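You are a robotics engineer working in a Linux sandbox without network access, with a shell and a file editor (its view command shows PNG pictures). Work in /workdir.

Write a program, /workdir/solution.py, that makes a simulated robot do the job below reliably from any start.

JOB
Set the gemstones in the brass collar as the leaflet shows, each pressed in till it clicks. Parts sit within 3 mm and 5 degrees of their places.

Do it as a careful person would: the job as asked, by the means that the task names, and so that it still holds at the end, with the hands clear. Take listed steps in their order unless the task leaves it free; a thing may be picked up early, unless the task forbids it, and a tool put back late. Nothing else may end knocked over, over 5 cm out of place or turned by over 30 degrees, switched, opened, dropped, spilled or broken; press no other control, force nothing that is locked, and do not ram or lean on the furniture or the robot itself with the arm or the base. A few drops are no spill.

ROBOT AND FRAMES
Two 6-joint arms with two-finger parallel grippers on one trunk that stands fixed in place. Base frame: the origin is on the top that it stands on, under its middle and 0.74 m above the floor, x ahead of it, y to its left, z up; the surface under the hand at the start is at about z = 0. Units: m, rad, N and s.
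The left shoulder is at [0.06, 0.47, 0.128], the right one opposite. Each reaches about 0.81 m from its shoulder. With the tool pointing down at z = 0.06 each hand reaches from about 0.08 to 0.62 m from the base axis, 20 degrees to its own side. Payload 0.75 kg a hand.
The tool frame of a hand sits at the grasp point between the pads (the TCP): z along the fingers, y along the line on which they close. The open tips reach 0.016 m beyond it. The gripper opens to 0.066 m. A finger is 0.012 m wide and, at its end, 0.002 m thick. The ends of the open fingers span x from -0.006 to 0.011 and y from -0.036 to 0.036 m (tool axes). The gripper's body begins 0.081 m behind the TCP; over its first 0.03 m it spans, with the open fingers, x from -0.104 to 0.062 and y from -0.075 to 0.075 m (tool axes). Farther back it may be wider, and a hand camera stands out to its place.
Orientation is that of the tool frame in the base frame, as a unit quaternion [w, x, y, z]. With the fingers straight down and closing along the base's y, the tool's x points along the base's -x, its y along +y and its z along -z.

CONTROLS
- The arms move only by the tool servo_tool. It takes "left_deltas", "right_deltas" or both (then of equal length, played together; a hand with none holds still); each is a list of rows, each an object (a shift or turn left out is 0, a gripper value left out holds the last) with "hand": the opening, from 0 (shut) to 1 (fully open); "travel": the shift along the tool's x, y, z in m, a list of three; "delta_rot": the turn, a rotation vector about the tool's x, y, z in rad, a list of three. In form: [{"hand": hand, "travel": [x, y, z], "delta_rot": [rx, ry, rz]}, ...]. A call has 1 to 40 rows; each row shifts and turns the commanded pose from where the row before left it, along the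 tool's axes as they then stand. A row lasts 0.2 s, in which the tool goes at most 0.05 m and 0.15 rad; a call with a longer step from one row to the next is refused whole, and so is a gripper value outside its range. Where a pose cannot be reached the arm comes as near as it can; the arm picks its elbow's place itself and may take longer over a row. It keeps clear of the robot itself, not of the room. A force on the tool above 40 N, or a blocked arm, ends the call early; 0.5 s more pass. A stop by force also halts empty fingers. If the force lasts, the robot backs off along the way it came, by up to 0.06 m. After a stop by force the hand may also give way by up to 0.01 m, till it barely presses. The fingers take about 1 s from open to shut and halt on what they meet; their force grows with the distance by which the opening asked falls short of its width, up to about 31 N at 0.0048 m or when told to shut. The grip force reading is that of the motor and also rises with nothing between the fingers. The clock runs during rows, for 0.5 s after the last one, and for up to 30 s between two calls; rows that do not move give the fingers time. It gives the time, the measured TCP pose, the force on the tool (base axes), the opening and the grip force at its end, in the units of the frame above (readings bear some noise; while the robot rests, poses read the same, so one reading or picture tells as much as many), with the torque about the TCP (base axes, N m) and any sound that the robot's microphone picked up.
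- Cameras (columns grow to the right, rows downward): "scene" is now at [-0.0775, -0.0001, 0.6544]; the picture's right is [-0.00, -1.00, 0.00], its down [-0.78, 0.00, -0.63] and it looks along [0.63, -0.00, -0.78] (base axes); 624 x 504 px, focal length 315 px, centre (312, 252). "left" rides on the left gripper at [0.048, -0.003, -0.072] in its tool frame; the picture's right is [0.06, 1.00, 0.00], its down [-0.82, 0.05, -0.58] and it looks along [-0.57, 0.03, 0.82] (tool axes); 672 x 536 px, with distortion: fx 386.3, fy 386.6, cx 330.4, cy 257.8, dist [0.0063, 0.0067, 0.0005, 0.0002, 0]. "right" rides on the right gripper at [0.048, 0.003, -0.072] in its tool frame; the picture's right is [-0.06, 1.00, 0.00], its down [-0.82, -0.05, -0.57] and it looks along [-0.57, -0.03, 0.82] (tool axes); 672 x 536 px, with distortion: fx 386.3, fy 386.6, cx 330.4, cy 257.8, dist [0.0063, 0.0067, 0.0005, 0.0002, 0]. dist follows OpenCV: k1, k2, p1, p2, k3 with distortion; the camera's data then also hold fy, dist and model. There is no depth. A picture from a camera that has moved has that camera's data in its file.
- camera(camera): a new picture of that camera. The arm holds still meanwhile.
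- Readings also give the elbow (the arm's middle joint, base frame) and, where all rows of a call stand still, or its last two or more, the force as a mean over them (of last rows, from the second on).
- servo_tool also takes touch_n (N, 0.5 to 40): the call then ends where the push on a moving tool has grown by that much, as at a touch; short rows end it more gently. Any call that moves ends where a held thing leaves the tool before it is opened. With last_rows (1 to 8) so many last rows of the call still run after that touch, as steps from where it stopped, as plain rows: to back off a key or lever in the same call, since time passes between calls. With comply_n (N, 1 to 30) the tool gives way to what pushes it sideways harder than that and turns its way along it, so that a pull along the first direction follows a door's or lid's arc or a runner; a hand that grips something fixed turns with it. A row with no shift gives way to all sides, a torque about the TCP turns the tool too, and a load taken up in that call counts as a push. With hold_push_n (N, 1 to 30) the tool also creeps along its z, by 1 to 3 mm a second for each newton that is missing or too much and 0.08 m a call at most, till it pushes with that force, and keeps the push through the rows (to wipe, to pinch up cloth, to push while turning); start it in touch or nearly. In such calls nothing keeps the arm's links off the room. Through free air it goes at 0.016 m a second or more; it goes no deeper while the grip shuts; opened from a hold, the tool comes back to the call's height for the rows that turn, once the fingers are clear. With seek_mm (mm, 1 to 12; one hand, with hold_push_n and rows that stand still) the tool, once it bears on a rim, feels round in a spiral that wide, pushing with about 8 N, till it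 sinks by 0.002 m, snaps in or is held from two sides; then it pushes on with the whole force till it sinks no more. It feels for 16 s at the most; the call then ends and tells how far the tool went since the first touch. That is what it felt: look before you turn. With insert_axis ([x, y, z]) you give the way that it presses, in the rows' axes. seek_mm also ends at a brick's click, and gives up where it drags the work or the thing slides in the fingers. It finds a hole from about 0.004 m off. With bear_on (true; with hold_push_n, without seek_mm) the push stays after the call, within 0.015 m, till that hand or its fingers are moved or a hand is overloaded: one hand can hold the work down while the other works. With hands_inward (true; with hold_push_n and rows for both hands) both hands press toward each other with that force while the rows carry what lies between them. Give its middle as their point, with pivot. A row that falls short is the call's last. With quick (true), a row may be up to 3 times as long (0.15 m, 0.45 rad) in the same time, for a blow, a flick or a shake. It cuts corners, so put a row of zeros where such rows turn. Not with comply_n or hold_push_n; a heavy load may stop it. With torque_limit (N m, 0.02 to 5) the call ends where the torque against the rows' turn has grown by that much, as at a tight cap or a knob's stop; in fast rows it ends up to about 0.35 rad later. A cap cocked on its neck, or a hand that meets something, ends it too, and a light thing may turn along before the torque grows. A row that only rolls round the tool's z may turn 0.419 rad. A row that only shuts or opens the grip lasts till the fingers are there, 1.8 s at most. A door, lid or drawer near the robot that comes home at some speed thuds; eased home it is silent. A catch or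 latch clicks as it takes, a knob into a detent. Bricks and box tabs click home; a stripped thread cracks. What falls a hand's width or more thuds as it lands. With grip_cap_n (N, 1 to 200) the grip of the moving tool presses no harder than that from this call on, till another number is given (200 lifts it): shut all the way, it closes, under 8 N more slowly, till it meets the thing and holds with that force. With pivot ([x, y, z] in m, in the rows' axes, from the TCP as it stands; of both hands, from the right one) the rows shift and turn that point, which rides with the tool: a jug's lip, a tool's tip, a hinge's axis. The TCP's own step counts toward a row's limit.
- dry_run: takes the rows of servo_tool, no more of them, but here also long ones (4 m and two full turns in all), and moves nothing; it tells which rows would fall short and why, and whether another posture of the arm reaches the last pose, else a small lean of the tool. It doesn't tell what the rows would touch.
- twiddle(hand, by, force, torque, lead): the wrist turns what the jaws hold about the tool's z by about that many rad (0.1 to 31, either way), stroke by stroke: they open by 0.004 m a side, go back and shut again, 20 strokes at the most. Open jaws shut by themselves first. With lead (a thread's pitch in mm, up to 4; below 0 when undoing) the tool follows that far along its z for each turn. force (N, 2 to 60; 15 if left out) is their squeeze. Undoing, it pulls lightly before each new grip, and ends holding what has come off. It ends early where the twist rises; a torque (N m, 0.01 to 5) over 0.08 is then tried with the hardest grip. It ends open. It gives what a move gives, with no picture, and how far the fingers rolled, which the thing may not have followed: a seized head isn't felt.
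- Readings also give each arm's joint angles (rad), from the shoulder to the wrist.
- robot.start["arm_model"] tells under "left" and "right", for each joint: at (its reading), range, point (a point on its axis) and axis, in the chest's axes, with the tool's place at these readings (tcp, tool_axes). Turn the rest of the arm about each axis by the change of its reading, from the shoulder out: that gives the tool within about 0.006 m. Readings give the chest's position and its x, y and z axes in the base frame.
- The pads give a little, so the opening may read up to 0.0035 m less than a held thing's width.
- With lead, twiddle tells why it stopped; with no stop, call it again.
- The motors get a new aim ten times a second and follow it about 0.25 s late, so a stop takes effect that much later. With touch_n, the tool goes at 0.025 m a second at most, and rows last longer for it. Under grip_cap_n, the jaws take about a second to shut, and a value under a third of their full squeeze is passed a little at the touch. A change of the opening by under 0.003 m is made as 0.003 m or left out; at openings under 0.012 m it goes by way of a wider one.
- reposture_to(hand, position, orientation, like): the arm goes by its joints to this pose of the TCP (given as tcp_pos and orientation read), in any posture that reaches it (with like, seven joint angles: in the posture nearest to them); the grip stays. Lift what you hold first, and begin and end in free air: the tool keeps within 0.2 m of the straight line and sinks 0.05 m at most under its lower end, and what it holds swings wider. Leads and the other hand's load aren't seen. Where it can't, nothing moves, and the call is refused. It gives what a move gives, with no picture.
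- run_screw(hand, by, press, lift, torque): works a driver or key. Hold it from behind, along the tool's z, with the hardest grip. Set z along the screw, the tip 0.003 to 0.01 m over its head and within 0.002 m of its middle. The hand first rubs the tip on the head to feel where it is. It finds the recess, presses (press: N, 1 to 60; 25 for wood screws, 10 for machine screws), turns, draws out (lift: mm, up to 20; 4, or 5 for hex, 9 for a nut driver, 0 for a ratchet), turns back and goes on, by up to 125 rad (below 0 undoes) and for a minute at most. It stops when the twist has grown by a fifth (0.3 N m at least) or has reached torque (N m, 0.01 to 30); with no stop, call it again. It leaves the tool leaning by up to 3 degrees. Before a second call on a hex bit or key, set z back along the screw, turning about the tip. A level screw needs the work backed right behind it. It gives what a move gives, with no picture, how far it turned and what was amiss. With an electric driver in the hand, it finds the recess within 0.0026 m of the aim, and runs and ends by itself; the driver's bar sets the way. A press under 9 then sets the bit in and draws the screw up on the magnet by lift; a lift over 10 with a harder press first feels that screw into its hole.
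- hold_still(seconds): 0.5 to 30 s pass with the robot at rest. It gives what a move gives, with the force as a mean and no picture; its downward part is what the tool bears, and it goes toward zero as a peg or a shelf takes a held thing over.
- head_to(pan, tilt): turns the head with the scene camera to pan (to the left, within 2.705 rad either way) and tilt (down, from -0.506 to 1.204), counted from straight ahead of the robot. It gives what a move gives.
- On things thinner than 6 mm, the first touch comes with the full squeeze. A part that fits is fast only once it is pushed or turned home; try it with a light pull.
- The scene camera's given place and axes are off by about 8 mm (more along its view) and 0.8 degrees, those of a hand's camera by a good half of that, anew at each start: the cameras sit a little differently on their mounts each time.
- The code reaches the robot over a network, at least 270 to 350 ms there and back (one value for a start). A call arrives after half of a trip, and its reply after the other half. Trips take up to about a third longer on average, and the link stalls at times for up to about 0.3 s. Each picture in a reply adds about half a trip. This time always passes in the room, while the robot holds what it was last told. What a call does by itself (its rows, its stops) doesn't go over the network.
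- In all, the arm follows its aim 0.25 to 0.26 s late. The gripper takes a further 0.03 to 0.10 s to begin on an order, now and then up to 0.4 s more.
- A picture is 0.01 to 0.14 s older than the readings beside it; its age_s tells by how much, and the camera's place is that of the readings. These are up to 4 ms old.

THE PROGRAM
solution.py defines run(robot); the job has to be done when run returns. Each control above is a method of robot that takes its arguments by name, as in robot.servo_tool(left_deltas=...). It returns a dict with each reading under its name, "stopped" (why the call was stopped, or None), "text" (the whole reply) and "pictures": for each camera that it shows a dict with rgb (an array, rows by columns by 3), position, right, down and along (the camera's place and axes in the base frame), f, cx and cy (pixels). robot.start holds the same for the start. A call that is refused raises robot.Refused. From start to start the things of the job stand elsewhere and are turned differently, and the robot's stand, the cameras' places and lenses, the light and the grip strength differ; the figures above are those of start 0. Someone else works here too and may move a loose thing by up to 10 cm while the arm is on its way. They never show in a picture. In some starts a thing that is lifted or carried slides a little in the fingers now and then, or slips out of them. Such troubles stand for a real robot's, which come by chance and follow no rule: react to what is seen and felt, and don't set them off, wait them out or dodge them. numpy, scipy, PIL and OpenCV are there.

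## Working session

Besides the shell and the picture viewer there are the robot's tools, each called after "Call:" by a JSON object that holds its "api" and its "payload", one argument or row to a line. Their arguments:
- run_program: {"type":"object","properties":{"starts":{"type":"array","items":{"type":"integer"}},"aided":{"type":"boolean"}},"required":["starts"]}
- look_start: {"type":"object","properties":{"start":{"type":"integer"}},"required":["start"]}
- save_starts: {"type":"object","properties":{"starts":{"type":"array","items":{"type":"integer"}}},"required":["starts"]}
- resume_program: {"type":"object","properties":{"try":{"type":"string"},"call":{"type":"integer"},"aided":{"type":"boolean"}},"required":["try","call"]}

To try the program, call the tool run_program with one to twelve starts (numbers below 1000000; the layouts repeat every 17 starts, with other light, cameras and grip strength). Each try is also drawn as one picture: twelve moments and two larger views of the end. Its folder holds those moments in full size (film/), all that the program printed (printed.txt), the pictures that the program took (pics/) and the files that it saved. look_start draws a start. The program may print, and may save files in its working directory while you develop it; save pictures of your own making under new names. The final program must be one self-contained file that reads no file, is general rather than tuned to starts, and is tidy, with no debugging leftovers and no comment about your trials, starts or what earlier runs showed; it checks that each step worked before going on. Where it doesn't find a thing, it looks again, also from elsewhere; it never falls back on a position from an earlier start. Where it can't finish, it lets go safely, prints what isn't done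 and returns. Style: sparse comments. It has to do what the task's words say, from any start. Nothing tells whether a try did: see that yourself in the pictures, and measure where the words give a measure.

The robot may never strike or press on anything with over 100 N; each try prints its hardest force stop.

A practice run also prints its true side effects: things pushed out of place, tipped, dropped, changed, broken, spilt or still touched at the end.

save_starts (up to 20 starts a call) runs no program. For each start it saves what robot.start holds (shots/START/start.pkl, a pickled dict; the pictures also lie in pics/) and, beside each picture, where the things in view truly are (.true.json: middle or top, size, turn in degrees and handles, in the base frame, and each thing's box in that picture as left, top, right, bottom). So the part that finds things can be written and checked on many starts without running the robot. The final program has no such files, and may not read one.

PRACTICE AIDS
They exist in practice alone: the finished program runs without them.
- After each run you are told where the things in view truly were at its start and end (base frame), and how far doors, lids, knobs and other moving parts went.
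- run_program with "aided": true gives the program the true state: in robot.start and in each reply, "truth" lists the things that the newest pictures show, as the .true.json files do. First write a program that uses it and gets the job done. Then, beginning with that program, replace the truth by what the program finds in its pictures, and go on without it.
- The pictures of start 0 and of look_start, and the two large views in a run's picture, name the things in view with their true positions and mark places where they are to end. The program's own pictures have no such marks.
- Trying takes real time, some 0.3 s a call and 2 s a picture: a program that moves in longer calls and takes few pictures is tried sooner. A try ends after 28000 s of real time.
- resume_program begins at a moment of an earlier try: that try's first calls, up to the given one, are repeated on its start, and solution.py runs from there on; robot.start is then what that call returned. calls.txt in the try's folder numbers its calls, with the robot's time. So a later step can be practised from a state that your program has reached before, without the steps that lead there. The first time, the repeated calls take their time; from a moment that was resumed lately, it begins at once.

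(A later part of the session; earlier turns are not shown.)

View /workdir/tmp/a.png

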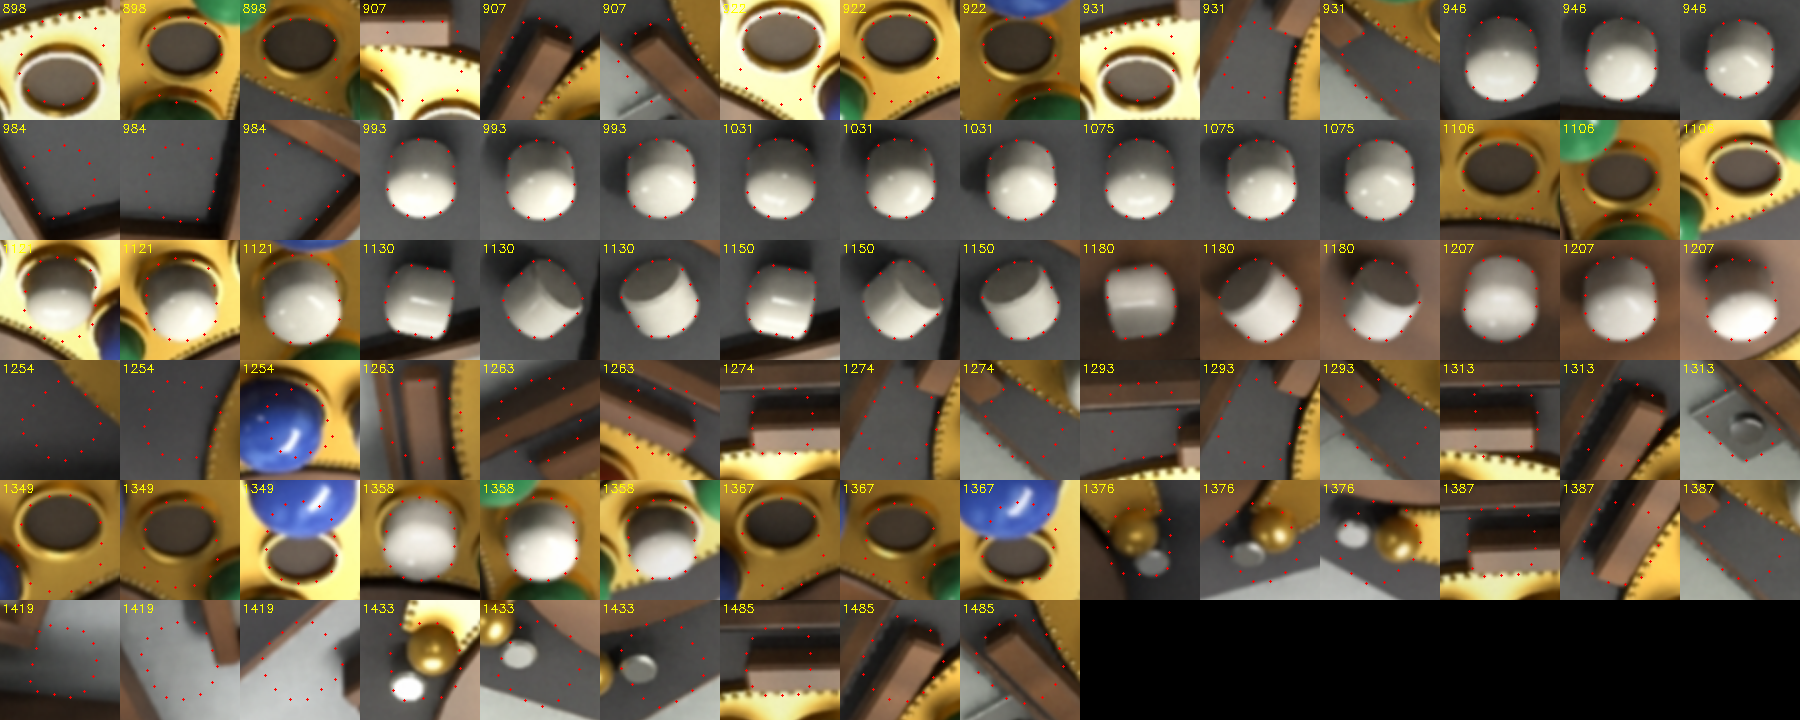

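```bash
cd /workdir && cat build.sh && wc -l src/*.py && cat src/a_geom.py src/b_vision.py
```

```text
#!/bin/sh
# build.sh [dev [limit [drops seed]]]
cd /workdir
cat src/[a-y]_*.py > solution.py
if [ "$1" = dev ]; then sed "s/^_LIMIT = 99/_LIMIT = ${2:-99}/" src/z_dev.py >> solution.py; fi
if [ -n "$3" ]; then echo "_MAXDROPS, _SEED = $3, ${4:-0}" >> solution.py; cat src/${5:-z_drop}.py >> solution.py; fi
python3 -m py_compile solution.py && rm -rf __pycache__
  155 src/a_geom.py
  369 src/b_vision.py
   58 src/c_model.py
  200 src/d_arm.py
  448 src/e_job.py
   85 src/z_dev.py
   28 src/z_drop.py
 1343 total
"""Sets the gemstones in the brass collar, in the leaflet's order, and presses each one home."""
import copy
import re
from contextlib import suppress

import cv2
import numpy as np
from scipy.optimize import least_squares
from scipy.spatial.transform import Rotation

UP = np.array([0.0, 0.0, 1.0])
DOWN = np.diag([-1.0, 1.0, -1.0])
FINGERTIPS = np.array([0.0, 0.0, 0.016])
FULL_OPEN = 0.066

# Stones: radius, height of the straight wall, height of the dome.
STONES = {
    'red': (0.0140, 0.0090, 0.0080),
    'blue': (0.0115, 0.0090, 0.0067),
    'green': (0.0095, 0.0090, 0.0055),
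    'white': (0.0075, 0.0090, 0.0043),
}
# The leaflet: stones from the middle socket to either end, and the order of its steps.
HALF_ROW = ['red', 'white', 'blue', 'white', 'green', 'white', 'green']
ORDER = ['red', 'blue', 'green', 'white']

# The collar, about its middle, with its gap toward +x.
HALF_SOCKETS = np.array([[-60.0, 0.0], [-54.68, 28.31], [-41.11, 50.81], [-20.69, 67.43],
                         [2.21, 75.72], [26.5, 76.08], [49.53, 68.22]]) / 1000
RIM_Z = 0.0235
PLATE_Z = 0.0215
SEAT_Z = 0.0208
BOSS_Z = 0.0207
STAND_Z = 0.018
STAND_SIZE = np.array([0.1, 0.11])
CLAMPS = ([0.017, 0.128, 0], [0.017, -0.128, 0])
INNER_EDGE = (0.0228, 0.0596)
OUTER_EDGE = (0.0113, np.array([94.45, 94.6, 94.9, 95.0, 94.4, 93.0]) / 1000)
TRAY_Z = 0.005

SOCKETS = np.vstack([HALF_SOCKETS[:0:-1] * [1, -1], HALF_SOCKETS])
KINDS = HALF_ROW[:0:-1] + HALF_ROW


class Failed(Exception):
    pass


class Dropped(Failed):
    pass


class Missing(Failed):
    pass


def height(kind):
    return sum(STONES[kind][1:])


def rest(kind, axis):
    """The way from the spot on which a stone lies to the middle of its foot, with its dome toward axis."""
    radius, wall, dome = STONES[kind]
    side, dip = radius * np.hypot(*axis[:2]), max(-axis[2], 0)
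    return np.r_[-axis[:2] * wall / 2, np.hypot(side, dome * dip) + wall * dip]


def heading(v):
    return np.arctan2(v[1], v[0])


def apart(a, b):
    return np.hypot(a[0] - b[0], a[1] - b[1])


def rot(v):
    return cv2.Rodrigues(np.asarray(v, float))[0]


def log_rot(R):
    return Rotation.from_matrix(R).as_rotvec()


def from_quat(q):
    return Rotation.from_quat([q[1], q[2], q[3], q[0]]).as_matrix()


def to_quat(R):
    return np.roll(Rotation.from_matrix(R).as_quat(), 1).tolist()


def unit(v):
    v = np.asarray(v, float)
    return v / (np.linalg.norm(v, axis=-1, keepdims=True) + 1e-12)


def wrap(a):
    return (a + np.pi) % (2 * np.pi) - np.pi


def hand_axes(yaw, lean=0.0):
    """The hand pointing down with its camera facing toward yaw, then leant back toward the camera's side."""
    return rot(UP * yaw) @ DOWN @ rot([0, -lean, 0])


def circle(angles):
    return np.stack([np.cos(angles), np.sin(angles), 0 * angles], -1)


def sphere(count):
    rise = np.linspace(1, -1, count)[:, None]
    return circle(np.arange(count) * 2.4) * np.sqrt(1 - rise ** 2) + rise * UP


class Chain:
    """The kinematics of one arm, from the model that the robot gives at the start."""
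    JOINTS = [0, 1, 3, 4, 5, 6]

    def __init__(self, start, side):
        model = start['arm_model'][side]
        pick = lambda key: np.array(model[key], float)[self.JOINTS]
        self.at, self.limits, self.axes = pick('at'), pick('range'), unit(pick('axis'))
        self.points = pick('point') + start['chest position']
        self.tcp = np.array(model['tcp']) + start['chest position']
        self.frame = Rotation.from_matrix(np.array(model['tool_axes']).T).as_matrix()

    def forward(self, q):
        R, t, points, axes = np.eye(3), np.zeros(3), [], []
        for point, axis, angle in zip(self.points, self.axes, q - self.at):
            points.append(R @ point + t)
            axes.append(R @ axis)
            turn = rot(axis * angle)
            t, R = t + R @ (point - turn @ point), R @ turn
        p = R @ self.tcp + t
        return p, R @ self.frame, np.vstack([np.cross(axes, p - points).T, np.transpose(axes)])

    def blend(self, q, p, R):
        """The joint angles that best fit both the joint readings and the finer reading of the pose."""
        at, axes, J = self.forward(q)
        weighted = J.T * np.repeat([150.0, 0.5], 3)
        return q + np.linalg.solve(weighted @ J + np.eye(6), weighted @ np.r_[p - at, log_rot(R @ axes.T)])


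def solve(forward, p, R, q, free=slice(None)):
    """Joint angles near q for a pose, or for a point if R is None; only the free joints move."""
    q = np.array(q, float)
    for _ in range(60):
        at, axes, J = forward(q)
        miss = p - at if R is None else np.r_[p - at, log_rot(R @ axes.T)]
        if np.abs(miss).max() < 2e-6:
            return q
        J = J[:len(miss), free]
        step = np.linalg.solve(J.T @ J + 1e-8 * np.eye(J.shape[1]), J.T @ miss)
        q[free] += step * min(1, 0.25 / np.abs(step).max())
    raise Failed('a place is out of reach')


class View:
    """A picture with the pose of its camera; hidden marks the pixels that are not to be used."""

    def __init__(self, picture):
        self.rgb = cv2.GaussianBlur(picture['rgb'].astype(np.float32), (0, 0), 0.7)
        self.K = np.array([[picture['f'], 0, picture['cx']],
                           [0, picture.get('fy', picture['f']), picture['cy']], [0, 0, 1.0]])
        self.dist = np.array(picture.get('dist', np.zeros(5)), float)
        self.p = np.array(picture['position'], float)
        self.R = Rotation.from_matrix(np.c_[picture['right'], picture['down'], picture['along']]).as_matrix()
        self.hidden = np.zeros(self.rgb.shape[:2], np.uint8)

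    def project(self, X, pose=None):
        p, R = pose or (self.p, self.R)
        c = (np.asarray(X) - p) @ R
        depth = np.maximum(c[..., 2], 0.005)
        x, y = np.clip(c[..., 0] / depth, -4, 4), np.clip(c[..., 1] / depth, -4, 4)
        r = x * x + y * y
        k1, k2, p1, p2, k3 = self.dist
        gain = 1 + r * (k1 + r * (k2 + r * k3))
        x, y = x * gain + 2 * p1 * x * y + p2 * (r + 2 * x * x), y * gain + p1 * (r + 2 * y * y) + 2 * p2 * x * y
        return np.stack([self.K[0, 0] * x + self.K[0, 2], self.K[1, 1] * y + self.K[1, 2]], -1)

    def at_height(self, X, z):
        """Where the line of sight through X passes height z."""
        return self.p + (X - self.p) * (z - self.p[2]) / (X[2] - self.p[2])

    def visible(self, uv, mask=None, border=4):
        mask = self.hidden if mask is None else mask
        h, w = mask.shape
        u, v = uv[..., 0], uv[..., 1]
        inside = (u > border) & (u < w - 1 - border) & (v > border) & (v < h - 1 - border)
        return inside & (mask[np.clip(v + 0.5, 0, h - 1).astype(int), np.clip(u + 0.5, 0, w - 1).astype(int)] == 0)

    def cover(self, mask, X, margin, pose=None):
        hull = cv2.convexHull(np.round(self.project(X, pose)).astype(np.int32))
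        cv2.fillConvexPoly(mask, hull, 1)
        cv2.polylines(mask, [hull], True, 1, 2 * margin)


def sample(image, uv):
    grid = uv.astype(np.float32).reshape(-1, uv.shape[-2], 2)
    values = cv2.remap(image, grid, None, cv2.INTER_LINEAR, borderMode=cv2.BORDER_REPLICATE)
    return values.reshape(uv.shape[:-1] + image.shape[2:])


def image_normals(view, X, outward, tangent, pose=None):
    uv = view.project(X, pose)
    along = view.project(X + 1e-4 * tangent, pose) - uv
    normal = unit(np.stack([along[..., 1], -along[..., 0]], -1))
    side = ((view.project(X + 1e-4 * outward, pose) - uv) * normal).sum(-1)
    return uv, normal * np.where(side < 0, -1, 1)[..., None]


def find_edges(image, uv, normal, reach):
    """The steepest rise (for colour, change) along each normal: its offset in pixels and its strength."""
    steps = np.arange(-reach - 1.5, reach + 1.6, 0.5)
    profile = sample(image, uv[:, None] + normal[:, None] * steps[:, None])
    rise = profile[:, 4:] - profile[:, :-4]
    if rise.ndim == 3:
        rise = np.linalg.norm(rise, axis=2)
    steps = steps[2:-2]
    peaks = (rise[:, 1:-1] >= rise[:, :-2]) & (rise[:, 1:-1] >= rise[:, 2:])
    best = (rise[:, 1:-1] * peaks * (1 - 0.4 * (steps[1:-1] / reach) ** 2)).argmax(1) + 1
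    rows = np.arange(len(uv))
    a, b, c = rise[rows, best - 1], rise[rows, best], rise[rows, best + 1]
    offset = steps[best] + 0.5 * np.clip(0.5 * (a - c) / np.minimum(a - 2 * b + c, -1e-6), -1, 1)
    return offset, b * peaks[rows, best - 1]


def robust_step(J, residual, weight, scale, prior, x):
    """Solves for a change of x with outliers weighed down; returns it, the data's information and the inliers."""
    step = np.zeros(len(x))
    for widen in (4, 2, 1.4, 1, 1):
        left = residual - J @ step
        w = weight / (1 + (left / (scale * widen)) ** 2) ** 2
        info = (J.T * w) @ J
        step = np.linalg.solve(info + prior, (J.T * w) @ residual - prior @ x)
    return step, info, np.abs(residual - J @ step) < 1.5 * scale


def moved(pose, x):
    return pose[0] + x[:3], rot(x[3:]) @ pose[1]


def fit_pose(view, image, outline, pose, prior, reaches, least):
    """Fits a camera's pose to the edges of outline(pose), which gives points, outward and tangent directions."""
    x = np.zeros(6)
    for reach in reaches:
        now = moved(pose, x)
        X, outward, tangent = outline(now)
        if len(X) < 12:
            return None
        uv, normal = image_normals(view, X, outward, tangent, now)
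        offset, strength = find_edges(image, uv, normal, reach)
        J = np.stack([((view.project(X, moved(now, d)) - uv) * normal).sum(1) / 1e-5 for d in 1e-5 * np.eye(6)], 1)
        weight = np.clip(strength / least - 1, 0, 1)
        step, info, inliers = robust_step(J, offset, weight, max(0.9, reach / 4), prior, x)
        x += step
    good = inliers & (weight > 0)
    return moved(pose, x), info, int(good.sum()), good.mean()


def finger_outline(width, sign):
    """A finger's corners in the tool frame: up its near edge, across its tip and up its far edge."""
    P = np.array([[9.0, 10.4, -4], [5, 1.6, 16], [5, 0, 16], [-5, 0, 16], [-15.7, 2.95, -14]]) / 1000
    P[:, 1] = sign * (P[:, 1] + width / 2)
    return P


def fit_mount(views, width, mount):
    """The pose of a hand's camera in the tool frame, from the fingers in its pictures."""
    X, outward, tangent = [], [], []
    for sign in (-1, 1):
        P = finger_outline(width, sign)
        for a, b, count, out in ((0, 1, 24, [1, 0, 0]), (2, 3, 14, [0, -sign, 0]), (3, 4, 24, [0, -sign, 0])):
            X.append(P[a] + (P[b] - P[a]) * np.linspace(0.12, 0.88, count)[:, None])
            outward.append(np.tile(out, (count, 1)))
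            tangent.append(np.tile(unit(P[b] - P[a]), (count, 1)))
    X, outward, tangent = np.vstack(X), np.vstack(outward), np.vstack(tangent)
    image = np.minimum(np.max([v.rgb.mean(2) for v in views], 0), 210)
    dark = (image < np.percentile(image[400:], 20) * 1.5 + 35).astype(np.float32)
    shifts = np.stack(np.meshgrid(*[np.arange(-0.012, 0.0121, 0.001)] * 3), -1).reshape(-1, 3)
    _, normal = image_normals(views[0], X, outward, tangent, mount)
    uv = views[0].project(X[::2] - shifts[:, None], mount)
    score = (sample(dark, uv - 3 * normal[::2]) - sample(dark, uv + 3 * normal[::2])).mean(1)
    start = mount[0] + shifts[score.argmax()], mount[1]
    prior = np.diag(1 / np.array([0.01] * 3 + [0.006] * 3) ** 2) * 0.3
    fit = fit_pose(views[0], image, lambda pose: (X, outward, tangent), start, prior, (8, 5, 3, 2), 10)
    return fit[0] if fit[3] > 0.6 else None


def hide_fingers(view, width, mount):
    for sign in (-1, 1):
        P = finger_outline(width, sign)
        uv = view.project(P, mount)
        near = uv[1] + unit(uv[0] - uv[1]) * 2000
        far = uv[3] + unit(uv[4] - uv[3]) * 2000
        polygon = np.round(np.vstack([near, uv[1:4], far, [near[0], far[1]]])).astype(np.int32)
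        cv2.fillPoly(view.hidden, [polygon], 1)
        cv2.polylines(view.hidden, [polygon], True, 1, 7)
        slider = np.array([[x, sign * (width / 2 + y), z] for x, z in ((0.031, -0.04), (0, -0.05))
                           for y in (0.014, 0.09)])
        view.cover(view.hidden, slider, 3, mount)


def silhouette(kind, base, axis, eye, count=40):
    """Points on the outlines of stones, as seen from eye, and the surface normals there."""
    radius, wall, dome = STONES[kind]
    base = np.asarray(base, float)[..., None, :]
    sight = unit(base + axis * wall / 2 - eye)
    across = unit(np.cross(sight, axis + [1e-6, 2e-6, 0]))
    angles = (np.arange(count)[:, None] + 0.5) * 2 * np.pi / count
    rim = np.cos(angles) * across + np.sin(angles) * np.cross(across, sight)
    normal = rim
    for _ in range(3):
        rise = normal @ axis
        flat = normal - rise[..., None] * axis
        top = np.maximum(rise, 0)[..., None]
        size = np.sqrt(radius ** 2 * (flat ** 2).sum(-1, keepdims=True) + (dome * top) ** 2) + 1e-12
        X = base + (radius ** 2 * flat + dome ** 2 * top * axis) / size + (top > 0) * wall * axis
        ray = X - eye
        normal = unit(rim - sight * ((rim * ray).sum(-1) / (sight * ray).sum(-1))[..., None])
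    return X, normal


def even_silhouette(kind, base, axis, eye, count=72):
    X, normal = silhouette(kind, base, axis, eye, 96)
    both = np.hstack([X, normal])
    both = np.vstack([both, both[:1]])
    rays = unit(both[:, :3] - eye)
    arc = np.r_[0, np.cumsum(np.linalg.norm(np.diff(rays, axis=0), axis=1))]
    at = np.linspace(0, arc[-1], count, endpoint=False)
    both = np.stack([np.interp(at, arc, column) for column in both.T], 1)
    return both[:, :3], unit(both[:, 3:])


def tint(rgb, kind):
    """How far the colour of pixels leans toward a kind of stone; above 0 it may be that kind."""
    r, g, b = np.moveaxis(np.log(rgb + 8), -1, 0)
    if kind == 'red':
        return r - np.maximum(g, b) - 0.47
    if kind == 'green':
        return g - np.maximum(r, b - 0.15) - 0.1
    if kind == 'blue':
        return b - np.maximum(r + 0.15, g + 0.05) - 0.1
    return np.minimum(0.62 - np.abs(r - b - 0.15), 0.6 - 2 * np.abs(r - g - 0.04))


def likeness(rgb, kind):
    return np.clip(tint(rgb, kind) / 0.2, 0, 1)


def apparent_radius(view, kind, base):
    return STONES[kind][0] * view.K[0, 0] / np.linalg.norm(base - view.p)


def stone_scores(view, kind, bases, axis, gap):
    """How well the picture shows a stone at each of the given places."""
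    X, outward = silhouette(kind, bases, axis, view.p, 24)
    uv, normal = image_normals(view, X, outward, np.cross(outward, unit(X - view.p)))
    seen = view.visible(uv)
    inner, outer = sample(view.rgb, uv - gap * normal), sample(view.rgb, uv + gap * normal)
    core = sample(view.rgb, (uv + uv.mean(-2, keepdims=True)) / 2)
    solid = np.minimum(2 * likeness(core, kind).mean(-1), 1)
    if kind == 'white':
        step = np.log(inner + 12) - np.log(outer + 12)
        bright = step.mean(-1)
        hue = np.linalg.norm(step - bright[..., None], axis=-1)
        score = np.tanh((np.maximum(bright, -0.5 * bright) + 2 * hue) / 0.3) * likeness(inner, kind)
        around = sample(view.rgb, 1.8 * uv - 0.8 * uv.mean(-2, keepdims=True)).max(-1).mean(-1)
        solid *= np.clip(5 * core.mean((-2, -1)) / (around + 1) - 2, 0, 1)
    else:
        score = np.tanh((tint(inner, kind) - tint(outer, kind)) / 0.25)
    return (score * seen).sum(-1) / np.maximum(seen.sum(-1), 18) * solid


class Sighting:
    """A stone fitted to its outline: the middle of its foot, the fit's information and how good it is."""

    def __init__(self, view, kind, base, axis, spread):
        prior, x = np.eye(3) * 0.5 / spread ** 2, np.zeros(3)
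        size = apparent_radius(view, kind, base)
        for reach in (max(3, round(size / 7)), 3, 2.5, 2):
            X, outward = even_silhouette(kind, base + x, axis, view.p)
            uv, normal = image_normals(view, X, outward, np.cross(outward, unit(X - view.p)))
            offset, strength = find_edges(view.rgb, uv, normal, reach)
            seen = view.visible(uv)
            weight = np.clip((strength - 5) / 15, 0, 1) * seen
            J = np.stack([((view.project(X + d) - uv) * normal).sum(1) / 1e-5 for d in 1e-5 * np.eye(3)], 1)
            step, self.info, inliers = robust_step(J, offset, weight, max(1.0, reach / 3), prior, x)
            x += step
        self.base, self.axis = base + x, axis
        self.middle = self.base + axis * height(kind) * 0.42
        self.outline = (inliers & (weight > 0)).sum() / max(seen.sum(), 50)
        self.closeness = (weight / (1 + ((offset - J @ step) / 0.7) ** 2)).sum() / max(seen.sum(), 50)
        self.score = stone_scores(view, kind, self.base, axis, max(2.5, size / 8))
        self.sure = self.outline > 0.75 and self.score > 0.55


def search_stone(view, kind, base, axis, reach, spread, ways=np.eye(3)[:2]):
    """The best sighting of a stone within reach of base, along the given ways."""
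    radius = STONES[kind][0]
    steps = np.linspace(-reach, reach, 2 * int(np.ceil(7 * reach / radius)) + 1)
    bases = base + np.stack(np.meshgrid(steps, steps), -1).reshape(-1, 2) @ ways
    scores = stone_scores(view, kind, bases, axis, max(2, apparent_radius(view, kind, base) / 6))
    near = np.linalg.norm(bases - bases[scores.argmax()], axis=1) < 0.4 * radius
    weight = np.exp(30 * (scores - scores.max())) * near
    return Sighting(view, kind, weight @ bases / weight.sum(), axis, spread)


def search_tumbled(view, kind, place, reach):
    """The best sighting of a stone that may stand upright, stand on its dome or lie on its side."""
    found = [search_stone(view, kind, place + rest(kind, axis), axis, reach, 0.003)
             for axis in (UP, -UP, *circle(np.arange(10) * np.pi / 5))]
    return max(found, key=lambda stone: stone.score * stone.closeness)


def triangulate(sightings):
    rays = [unit(stone.middle - view.p) for view, stone in sightings]
    across = [np.eye(3) - 0.99 * np.outer(ray, ray) for ray in rays]
    return np.linalg.solve(sum(across), sum(A @ stone.middle for A, (_, stone) in zip(across, sightings)))


def fit_axis(kind, sightings):
    """The direction of a stone's dome that best fits its outline in several views."""
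    def closeness(axis):
        return sum(Sighting(view, kind, stone.middle - axis * height(kind) * 0.42, axis, 0.002).closeness
                   for view, stone in sightings)

    def refine(axis):
        for step in (0.16, 0.08):
            axis = max([axis, *unit(axis + step * sphere(10))], key=closeness)
        return axis

    rough = sorted(sphere(120), key=closeness)[-4:]
    return max(map(refine, [*rough, -rough[-1], UP]), key=closeness)


def blobs(view, kind, z):
    """Places at height z where the picture has a spot of a stone's size and colour, the clearest first."""
    cell = 0.0015
    steps = np.arange(-1.3, 1.3, cell / (view.p[2] - z)) * (view.p[2] - z)
    grid = np.stack([*np.meshgrid(view.p[0] + steps, view.p[1] + steps), np.full((len(steps),) * 2, z)], -1)
    uv = view.project(grid)
    rgb = sample(view.rgb, uv)
    look = np.log(rgb.min(2) + 12) if kind == 'white' else likeness(rgb, kind)
    size = 0.7 * STONES[kind][0] / cell
    (yy, xy), (_, xx) = map(np.gradient, np.gradient(cv2.GaussianBlur(look, (0, 0), size)))
    response = -(xx + yy + np.hypot(xx - yy, 2 * xy)) / 2 * size ** 2
    peaks = (response == cv2.dilate(response, np.ones((9, 9)))) & (response > 0.02) & view.visible(uv)
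    return grid[peaks][np.argsort(-response[peaks])[:60]]


def collar_frame(place):
    return np.array([place[0], place[1], place[3]]), rot(UP * place[2])


def collar_outline(eye, empty):
    """The edges of the brass in the collar's frame, as seen from eye: points, directions into it, tangents."""
    X, inward = [], []
    for k in empty:
        radius = STONES[KINDS[k]][0]
        out = circle(np.linspace(0, 2 * np.pi, int(radius * 3200), endpoint=False))
        middle = np.r_[SOCKETS[k], RIM_Z]
        slope = ((middle + radius * out - eye) * out).sum(1) / (eye[2] - RIM_Z)
        X.append(middle + out * (radius + np.interp(slope, RIM_SLOPES, RIM_SHIFTS))[:, None])
        inward.append(out)
    angles = np.arange(-2.0, 2.01, 0.04)
    out = circle(np.pi + angles)
    X.append([INNER_EDGE[0], 0, PLATE_Z] + out * INNER_EDGE[1])
    inward.append(out)
    angles = np.arange(-2.0, 2.01, 0.03)
    out = circle(np.pi + angles)
    radius = np.interp(np.abs(angles), np.linspace(0, 2, len(OUTER_EDGE[1])), OUTER_EDGE[1])
    X.append([OUTER_EDGE[0], 0, PLATE_Z] + out * radius[:, None])
    inward.append(-out)
    X, inward = np.vstack(X), np.vstack(inward)
    return X, inward, np.cross(UP, inward)


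RIM_SLOPES = np.array([-1.6, -1, -0.5, -0.2, 0, 0.2, 0.5, 1, 1.6])
RIM_SHIFTS = np.array([-0.86, -0.3, 0.23, 0.46, 0.1, 0.04, -0.11, -0.42, -1.13]) / 1000


def brass_image(view):
    return view.rgb @ np.float32([0.5, 0.5, -0.6])


def fit_collar(view, pose, filled, spread, reaches):
    """The camera's pose in the collar's frame, from a guess that is good to spread (m, rad)."""
    empty = [k for k in range(len(KINDS)) if k not in filled]

    def outline(now):
        covered = view.hidden.copy()
        for k in filled:
            X, _ = silhouette(KINDS[k], np.r_[SOCKETS[k], SEAT_Z], UP, now[0], 24)
            view.cover(covered, X, 5, now)
        X, inward, tangent = collar_outline(now[0], empty)
        seen = view.visible(view.project(X, now), covered) & (np.linalg.norm(X - now[0], axis=1) < 2.2 * now[0][2])
        return X[seen], inward[seen], tangent[seen]

    prior = np.diag(1 / np.repeat(spread, 3) ** 2)
    return fit_pose(view, brass_image(view), outline, pose, prior, reaches, 8)


def spot_collar(view):
    """A rough place (x, y, turn) of the collar, by matching its shape in a view from above."""
    cell = 0.002
    xs, ys = np.arange(-0.05, 0.65, cell), np.arange(-0.45, 0.45, cell)
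    uv = view.project(np.stack([*np.meshgrid(xs, ys), np.full((len(ys), len(xs)), RIM_Z)], -1))
    brass, seen = sample(brass_image(view), uv), view.visible(uv)
    image = (np.clip(10 * brass / np.percentile(brass[seen], 99) - 6.8, -0.6, 1) * seen).astype(np.float32)
    grid = np.stack(np.meshgrid(*[np.arange(-60, 61) * cell] * 2), -1)
    best = (0, None)
    for turn in np.radians(np.arange(-180, 180, 4)):
        P = grid @ rot(UP * turn)[:2, :2]
        outer = np.linalg.norm(P - [OUTER_EDGE[0], 0], axis=-1) - OUTER_EDGE[1][0]
        shape = (outer < 0) & (np.linalg.norm(P - [INNER_EDGE[0], 0], axis=-1) > INNER_EDGE[1]) & (P[..., 0] < 0.072)
        for middle, kind in zip(SOCKETS, KINDS):
            shape &= np.linalg.norm(P - middle, axis=-1) > STONES[kind][0]
        template = np.where(shape, 1.0, -0.3 * (outer < 0.008)).astype(np.float32)
        match = cv2.matchTemplate(image, template, cv2.TM_CCORR) / (template * np.where(shape, 1, -0.6)).sum()
        _, score, _, (i, j) = cv2.minMaxLoc(match)
        if score > best[0]:
            best = score, np.array([xs[i + 60], ys[j + 60], turn, 0])
    return best
```

```bash
cd /workdir && cat src/c_model.py src/d_arm.py
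```

```text
class Model:
    """A Kalman filter for the errors of both arms, the place of the collar and that of the stone in question.

    An arm's errors are six joint offsets, three sags under gravity, and a shift and a turn of its fingers."""
    ARM = {'left': slice(0, 15), 'right': slice(15, 30)}
    COLLAR = slice(30, 34)
    STONE = slice(34, 37)

    def __init__(self):
        mean = np.r_[np.zeros(6), 10, -15, 1, 3, np.zeros(5)] / 1000
        spread = np.r_[20, 20, 25, 40, 40, 40, 12, 12, 12, 1.5, 1.5, 1.5, 6, 6, 6] / 1000
        self.x = np.r_[mean, mean, np.zeros(7)]
        self.P = np.diag(np.r_[spread, spread, np.ones(7)] ** 2)

    def restart(self, part, value, spread):
        self.x[part] = value
        self.P[part, :] = self.P[:, part] = 0
        self.P[part, part] = np.diag(np.square(spread))

    def drift(self, side, way):
        joints = np.arange(6) + self.ARM[side].start
        self.P[joints, joints] += 0.0015 ** 2 * np.abs(way)

    def nudge(self):
        """The collar may have shifted within its stops."""
        place = np.arange(3) + self.COLLAR.start
        self.P[place, place] += np.square([0.0005, 0.0005, 0.005])

    def update(self, misfit, info, noise, limit):
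        """Takes in a measurement, unless it lies over limit standard deviations from what is expected."""
        covariance = np.linalg.inv(info / 9 + np.eye(len(info))) + noise
        x = self.x
        for _ in range(2):
            miss = misfit(x)
            H = np.stack([(misfit(x + d) - miss) / 1e-6 for d in 1e-6 * np.eye(len(x))], 1)
            surprise = H @ (x - self.x) - miss
            inverse = np.linalg.inv(H @ self.P @ H.T + covariance)
            gain = self.P @ H.T @ inverse
            x = self.x + gain @ surprise
        if surprise @ inverse @ surprise > limit ** 2:
            return False
        keep = np.eye(len(x)) - gain @ H
        self.x, self.P = x, keep @ self.P @ keep.T + gain @ covariance @ gain.T
        return True

    def on_collar(self, point):
        origin, R = collar_frame(self.x[self.COLLAR])
        return origin + R @ point

    def off_stand(self, p):
        """How far outside the stand's top a place is."""
        origin, R = collar_frame(self.x[self.COLLAR])
        return (np.abs(R.T @ (p - origin))[:2] - STAND_SIZE).max()

    def seat(self, k):
        return self.on_collar(np.r_[SOCKETS[k], SEAT_Z])


class Arm:
    """One arm with its camera. Its joints stick within a band about the command, which every move allows for."""
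    WRIST = np.array([0, 0, 0, 1, 1, 0])
    STIFFNESS = np.array([60, 120, 160, 25, 30, 20])

    def __init__(self, robot, side, model):
        self.robot, self.side, self.model = robot, side, model
        self.sign = 1 if side == 'left' else -1
        self.chain = Chain(robot.start, side)
        self.shoulder = self.chain.points[0]
        self.clicked, self.holding = False, 0
        self.read(robot.start)
        self.command, self.aimed = self.q, None
        view = View(robot.start['pictures'][side])
        p, R, _ = self.chain.forward(self.q)
        self.given_mount = self.mount = R.T @ (view.p - p), R.T @ view.R

    def read(self, reply):
        p, R = np.array(reply[self.side + '_tcp_pos']), from_quat(reply[self.side + '_orientation'])
        self.q = self.chain.blend(np.array(reply[self.side + '_joint angles'])[Chain.JOINTS], p, R)
        self.width = reply[self.side + '_grip_width']
        self.listen(reply)

    def listen(self, reply):
        self.clicked |= bool(re.search('heard:.*(snap|click)', reply['text'].lower()))

    def hand(self, q, point=FINGERTIPS, x=None):
        """The true place of a point of the hand, the hand's axes and the Jacobian, at given joint readings."""
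        errors = (self.model.x if x is None else x)[Model.ARM[self.side]]
        sag = np.zeros(6)
        sag[[1, 2, 4]] = errors[6:9] * self.chain.forward(q)[2][2, [1, 2, 4]]
        p, R, J = self.chain.forward(q + errors[:6] + sag)
        axes = R @ rot(errors[12:])
        lever = R @ (errors[9:12] + FINGERTIPS) + axes @ (point - FINGERTIPS)
        J[:3] += np.cross(J[3:].T, lever).T
        return p + lever, axes, J

    def where(self, point=FINGERTIPS):
        return self.hand(self.q, point)[0]

    def reach(self, p):
        return apart(p, self.shoulder)

    def joints_for(self, p, R, point=FINGERTIPS):
        q = solve(lambda q: self.hand(q, point), p, R, self.q)
        q[5] = wrap(q[5])
        if (np.abs(q - self.chain.limits.mean(1)) > np.ptp(self.chain.limits, axis=1) / 2 - 0.06).any():
            raise Failed('a place is out of reach')
        return q

    def camera(self, q, x=None):
        p, R, _ = self.hand(q, self.mount[0], x)
        return p, R @ self.mount[1]

    def look(self):
        reply = self.robot.camera(camera=self.side)
        self.listen(reply)
        view = View(reply['pictures'][self.side])
        R = view.R @ self.given_mount[1].T
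        view.q = solve(self.chain.forward, view.p - R @ self.given_mount[0], R, self.q)
        view.p, view.R = self.camera(view.q)
        hide_fingers(view, self.width, self.mount)
        return view

    def band(self, q):
        """By how much each joint is past its command while it rises, and while it falls."""
        reach = self.reach(self.chain.forward(q)[0])
        return (np.array([-2, 22 * reach - 6, 30 * reach - 13, -2, -2, -4]) / 1000,
                np.array([3, 70 * reach + 8, 15 * reach + 6, 2, 4, 4]) / 1000)

    def at_rest(self):
        """The command that keeps the arm where it is."""
        return self.q - np.mean(self.band(self.q), 0)

    def anchor(self):
        """Ties the robot's commanded pose to a known one, close to where the arm is."""
        self.command = self.at_rest()
        self.aimed = p, R = self.chain.forward(self.command)[:2]
        try:
            self.read(self.robot.reposture_to(hand=self.side, position=p.tolist(), orientation=to_quat(R),
                                              like=np.insert(self.command, 2, 0).tolist()))
        except self.robot.Refused:
            self.command, self.aimed = self.q, self.chain.forward(self.q)[:2]

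    def servo(self, rows):
        before = self.q
        try:
            reply = self.robot.servo_tool(**{self.side + '_deltas': rows})
        except self.robot.Refused as refusal:
            self.anchor()
            raise Failed(f'a move was refused: {refusal}')
        self.read(reply)
        self.model.drift(self.side, self.q - before)
        done = not reply['stopped'] and 'out of reach' not in reply['text']
        if not done:
            self.anchor()
        if self.width < self.holding - 0.005:
            self.holding = 0
            raise Dropped('a stone slipped out of the fingers')
        return done

    def send(self, commands, opening=None, wait=0):
        """Plays joint commands as rows, and tells whether all of them ran."""
        rows = []
        p, R = self.aimed
        for a, b in zip([self.command] + commands, commands):
            step = self.chain.forward((a + b) / 2)[2] @ (b - a)
            count = int(max(np.linalg.norm(step[:3]) / 0.04, np.linalg.norm(step[3:]) / 0.13)) + 1
            for k in range(1, count + 1):
                to, axes, _ = self.chain.forward(a + (b - a) * k / count)
                # The robot keeps four decimals of a row, so the remainder is carried into the next.
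                shift, turn = np.round(R.T @ (to - p), 4), np.round(log_rot(R.T @ axes), 4)
                rows.append({'travel': shift.tolist(), 'delta_rot': turn.tolist()})
                p, R = p + R @ shift, R @ rot(turn)
        if opening is not None:
            rows[wait]['hand'] = float(np.clip(opening / FULL_OPEN, 0, 1))
        self.command, self.aimed = commands[-1], (p, R)
        return all(self.servo(rows[k:k + 40]) for k in range(0, len(rows), 40))

    def follow(self, path, opening=None):
        """Moves the joints along a path, leading each by the band in which it sticks."""
        command, at, commands = self.command, self.q, []
        for q in path:
            rising, falling = self.band(q)
            way = np.sign(q - at) * (np.abs(q - at) > 0.0003)
            command = np.where(way > 0, q - rising, np.where(way < 0, q - falling, command))
            at = np.where(way != 0, q, at)
            commands.append(command)
        return self.send(commands + [command, command, at - np.mean(self.band(at), 0)], opening)

    def move(self, p, R=None, point=FINGERTIPS, opening=None, speed=0.025):
        """Takes a point of the hand to p along a straight line."""
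        forward = lambda q: self.hand(q, point)
        start, axes, _ = forward(self.q)
        goal = self.joints_for(p, axes if R is None else R, point)
        turn = np.linalg.norm((goal - self.q)[[0, 5]], 1)
        count = int(np.clip(1.3 * max(np.linalg.norm(p - start) / speed, turn / 0.1), 2, 36))
        times = np.arange(1, count + 1) / count
        path = []
        for share in times - 0.3 * np.sin(2 * np.pi * times) / (2 * np.pi):
            near = self.q + share * (goal - self.q)
            path.append(solve(forward, start + share * (p - start), forward(near)[1], near))
        return self.follow(path, opening)

    def landing(self, p, point):
        """The joints at which the point is at p, if only the shoulder and the wrist move."""
        return solve(lambda q: self.hand(q, point), p, None, self.q, [1, 3, 4])

    def aim(self, p, point, tolerance):
        """Turns the wrist till lowering the shoulder alone brings the point to p."""
        bias = np.zeros(6)
        for _ in range(10):
            goal = self.landing(p, point)
            way = (goal - self.q) * self.WRIST
            misses = np.abs(way) * np.linalg.norm(self.hand(self.q, point)[2][:3], axis=0)
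            if np.linalg.norm(misses) < tolerance:
                return True
            turning = misses > tolerance / 2
            command = self.at_rest() + way * turning + bias
            shake = 0.008 * np.sign(way) * turning
            self.send([command + k * shake for k in (2, -1, 0.5, 0)])
            bias += 0.3 * (goal - self.q) * turning
        return False

    def lower(self, z, point, tries=3):
        """Lowers the point to height z by the shoulder alone."""
        for extra in range(tries):
            p, _, J = self.hand(self.q, point)
            if p[2] < z + 0.0005:
                return True
            edge = self.at_rest()
            edge[1] = self.q[1] - self.band(self.q)[0][1] + 0.002 * extra
            way = np.eye(6)[1] * (z - p[2]) / J[2, 1]
            count = int((p[2] - z) / 0.003) + 1
            self.send([edge + way * k / count for k in range(count + 1)])
        return self.where(point)[2] < z + 0.0005

    def stir(self, p, point):
        """Bears lightly on the point and rubs it in small circles about p."""
        middle = self.command + (self.landing(p, point) - self.q) * self.WRIST + [0, 0.004, 0, 0, 0, 0]
        sizes = np.r_[np.linspace(0.006, 0.02, 8), np.linspace(0.02, 0, 16), 0]
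        turns = circle(np.arange(len(sizes)) * np.pi / 4) * sizes[:, None]
        self.send([middle + np.r_[0, 0, 0, turn] for turn in turns])

    def press(self, lowest):
        """Presses straight down with the fingertips, harder step by step, till a click is heard."""
        rest = self.at_rest()
        for force in range(4, 27, 2):
            if self.clicked or self.where()[2] < lowest:
                break
            if not self.send([rest - force * self.hand(self.q)[2][2] / self.STIFFNESS] * 4):
                break
        self.send([self.at_rest()] * 2)
        return self.clicked

    def grip(self, opening):
        self.holding = 0
        self.send([self.at_rest()] * 4, opening, wait=1)
```

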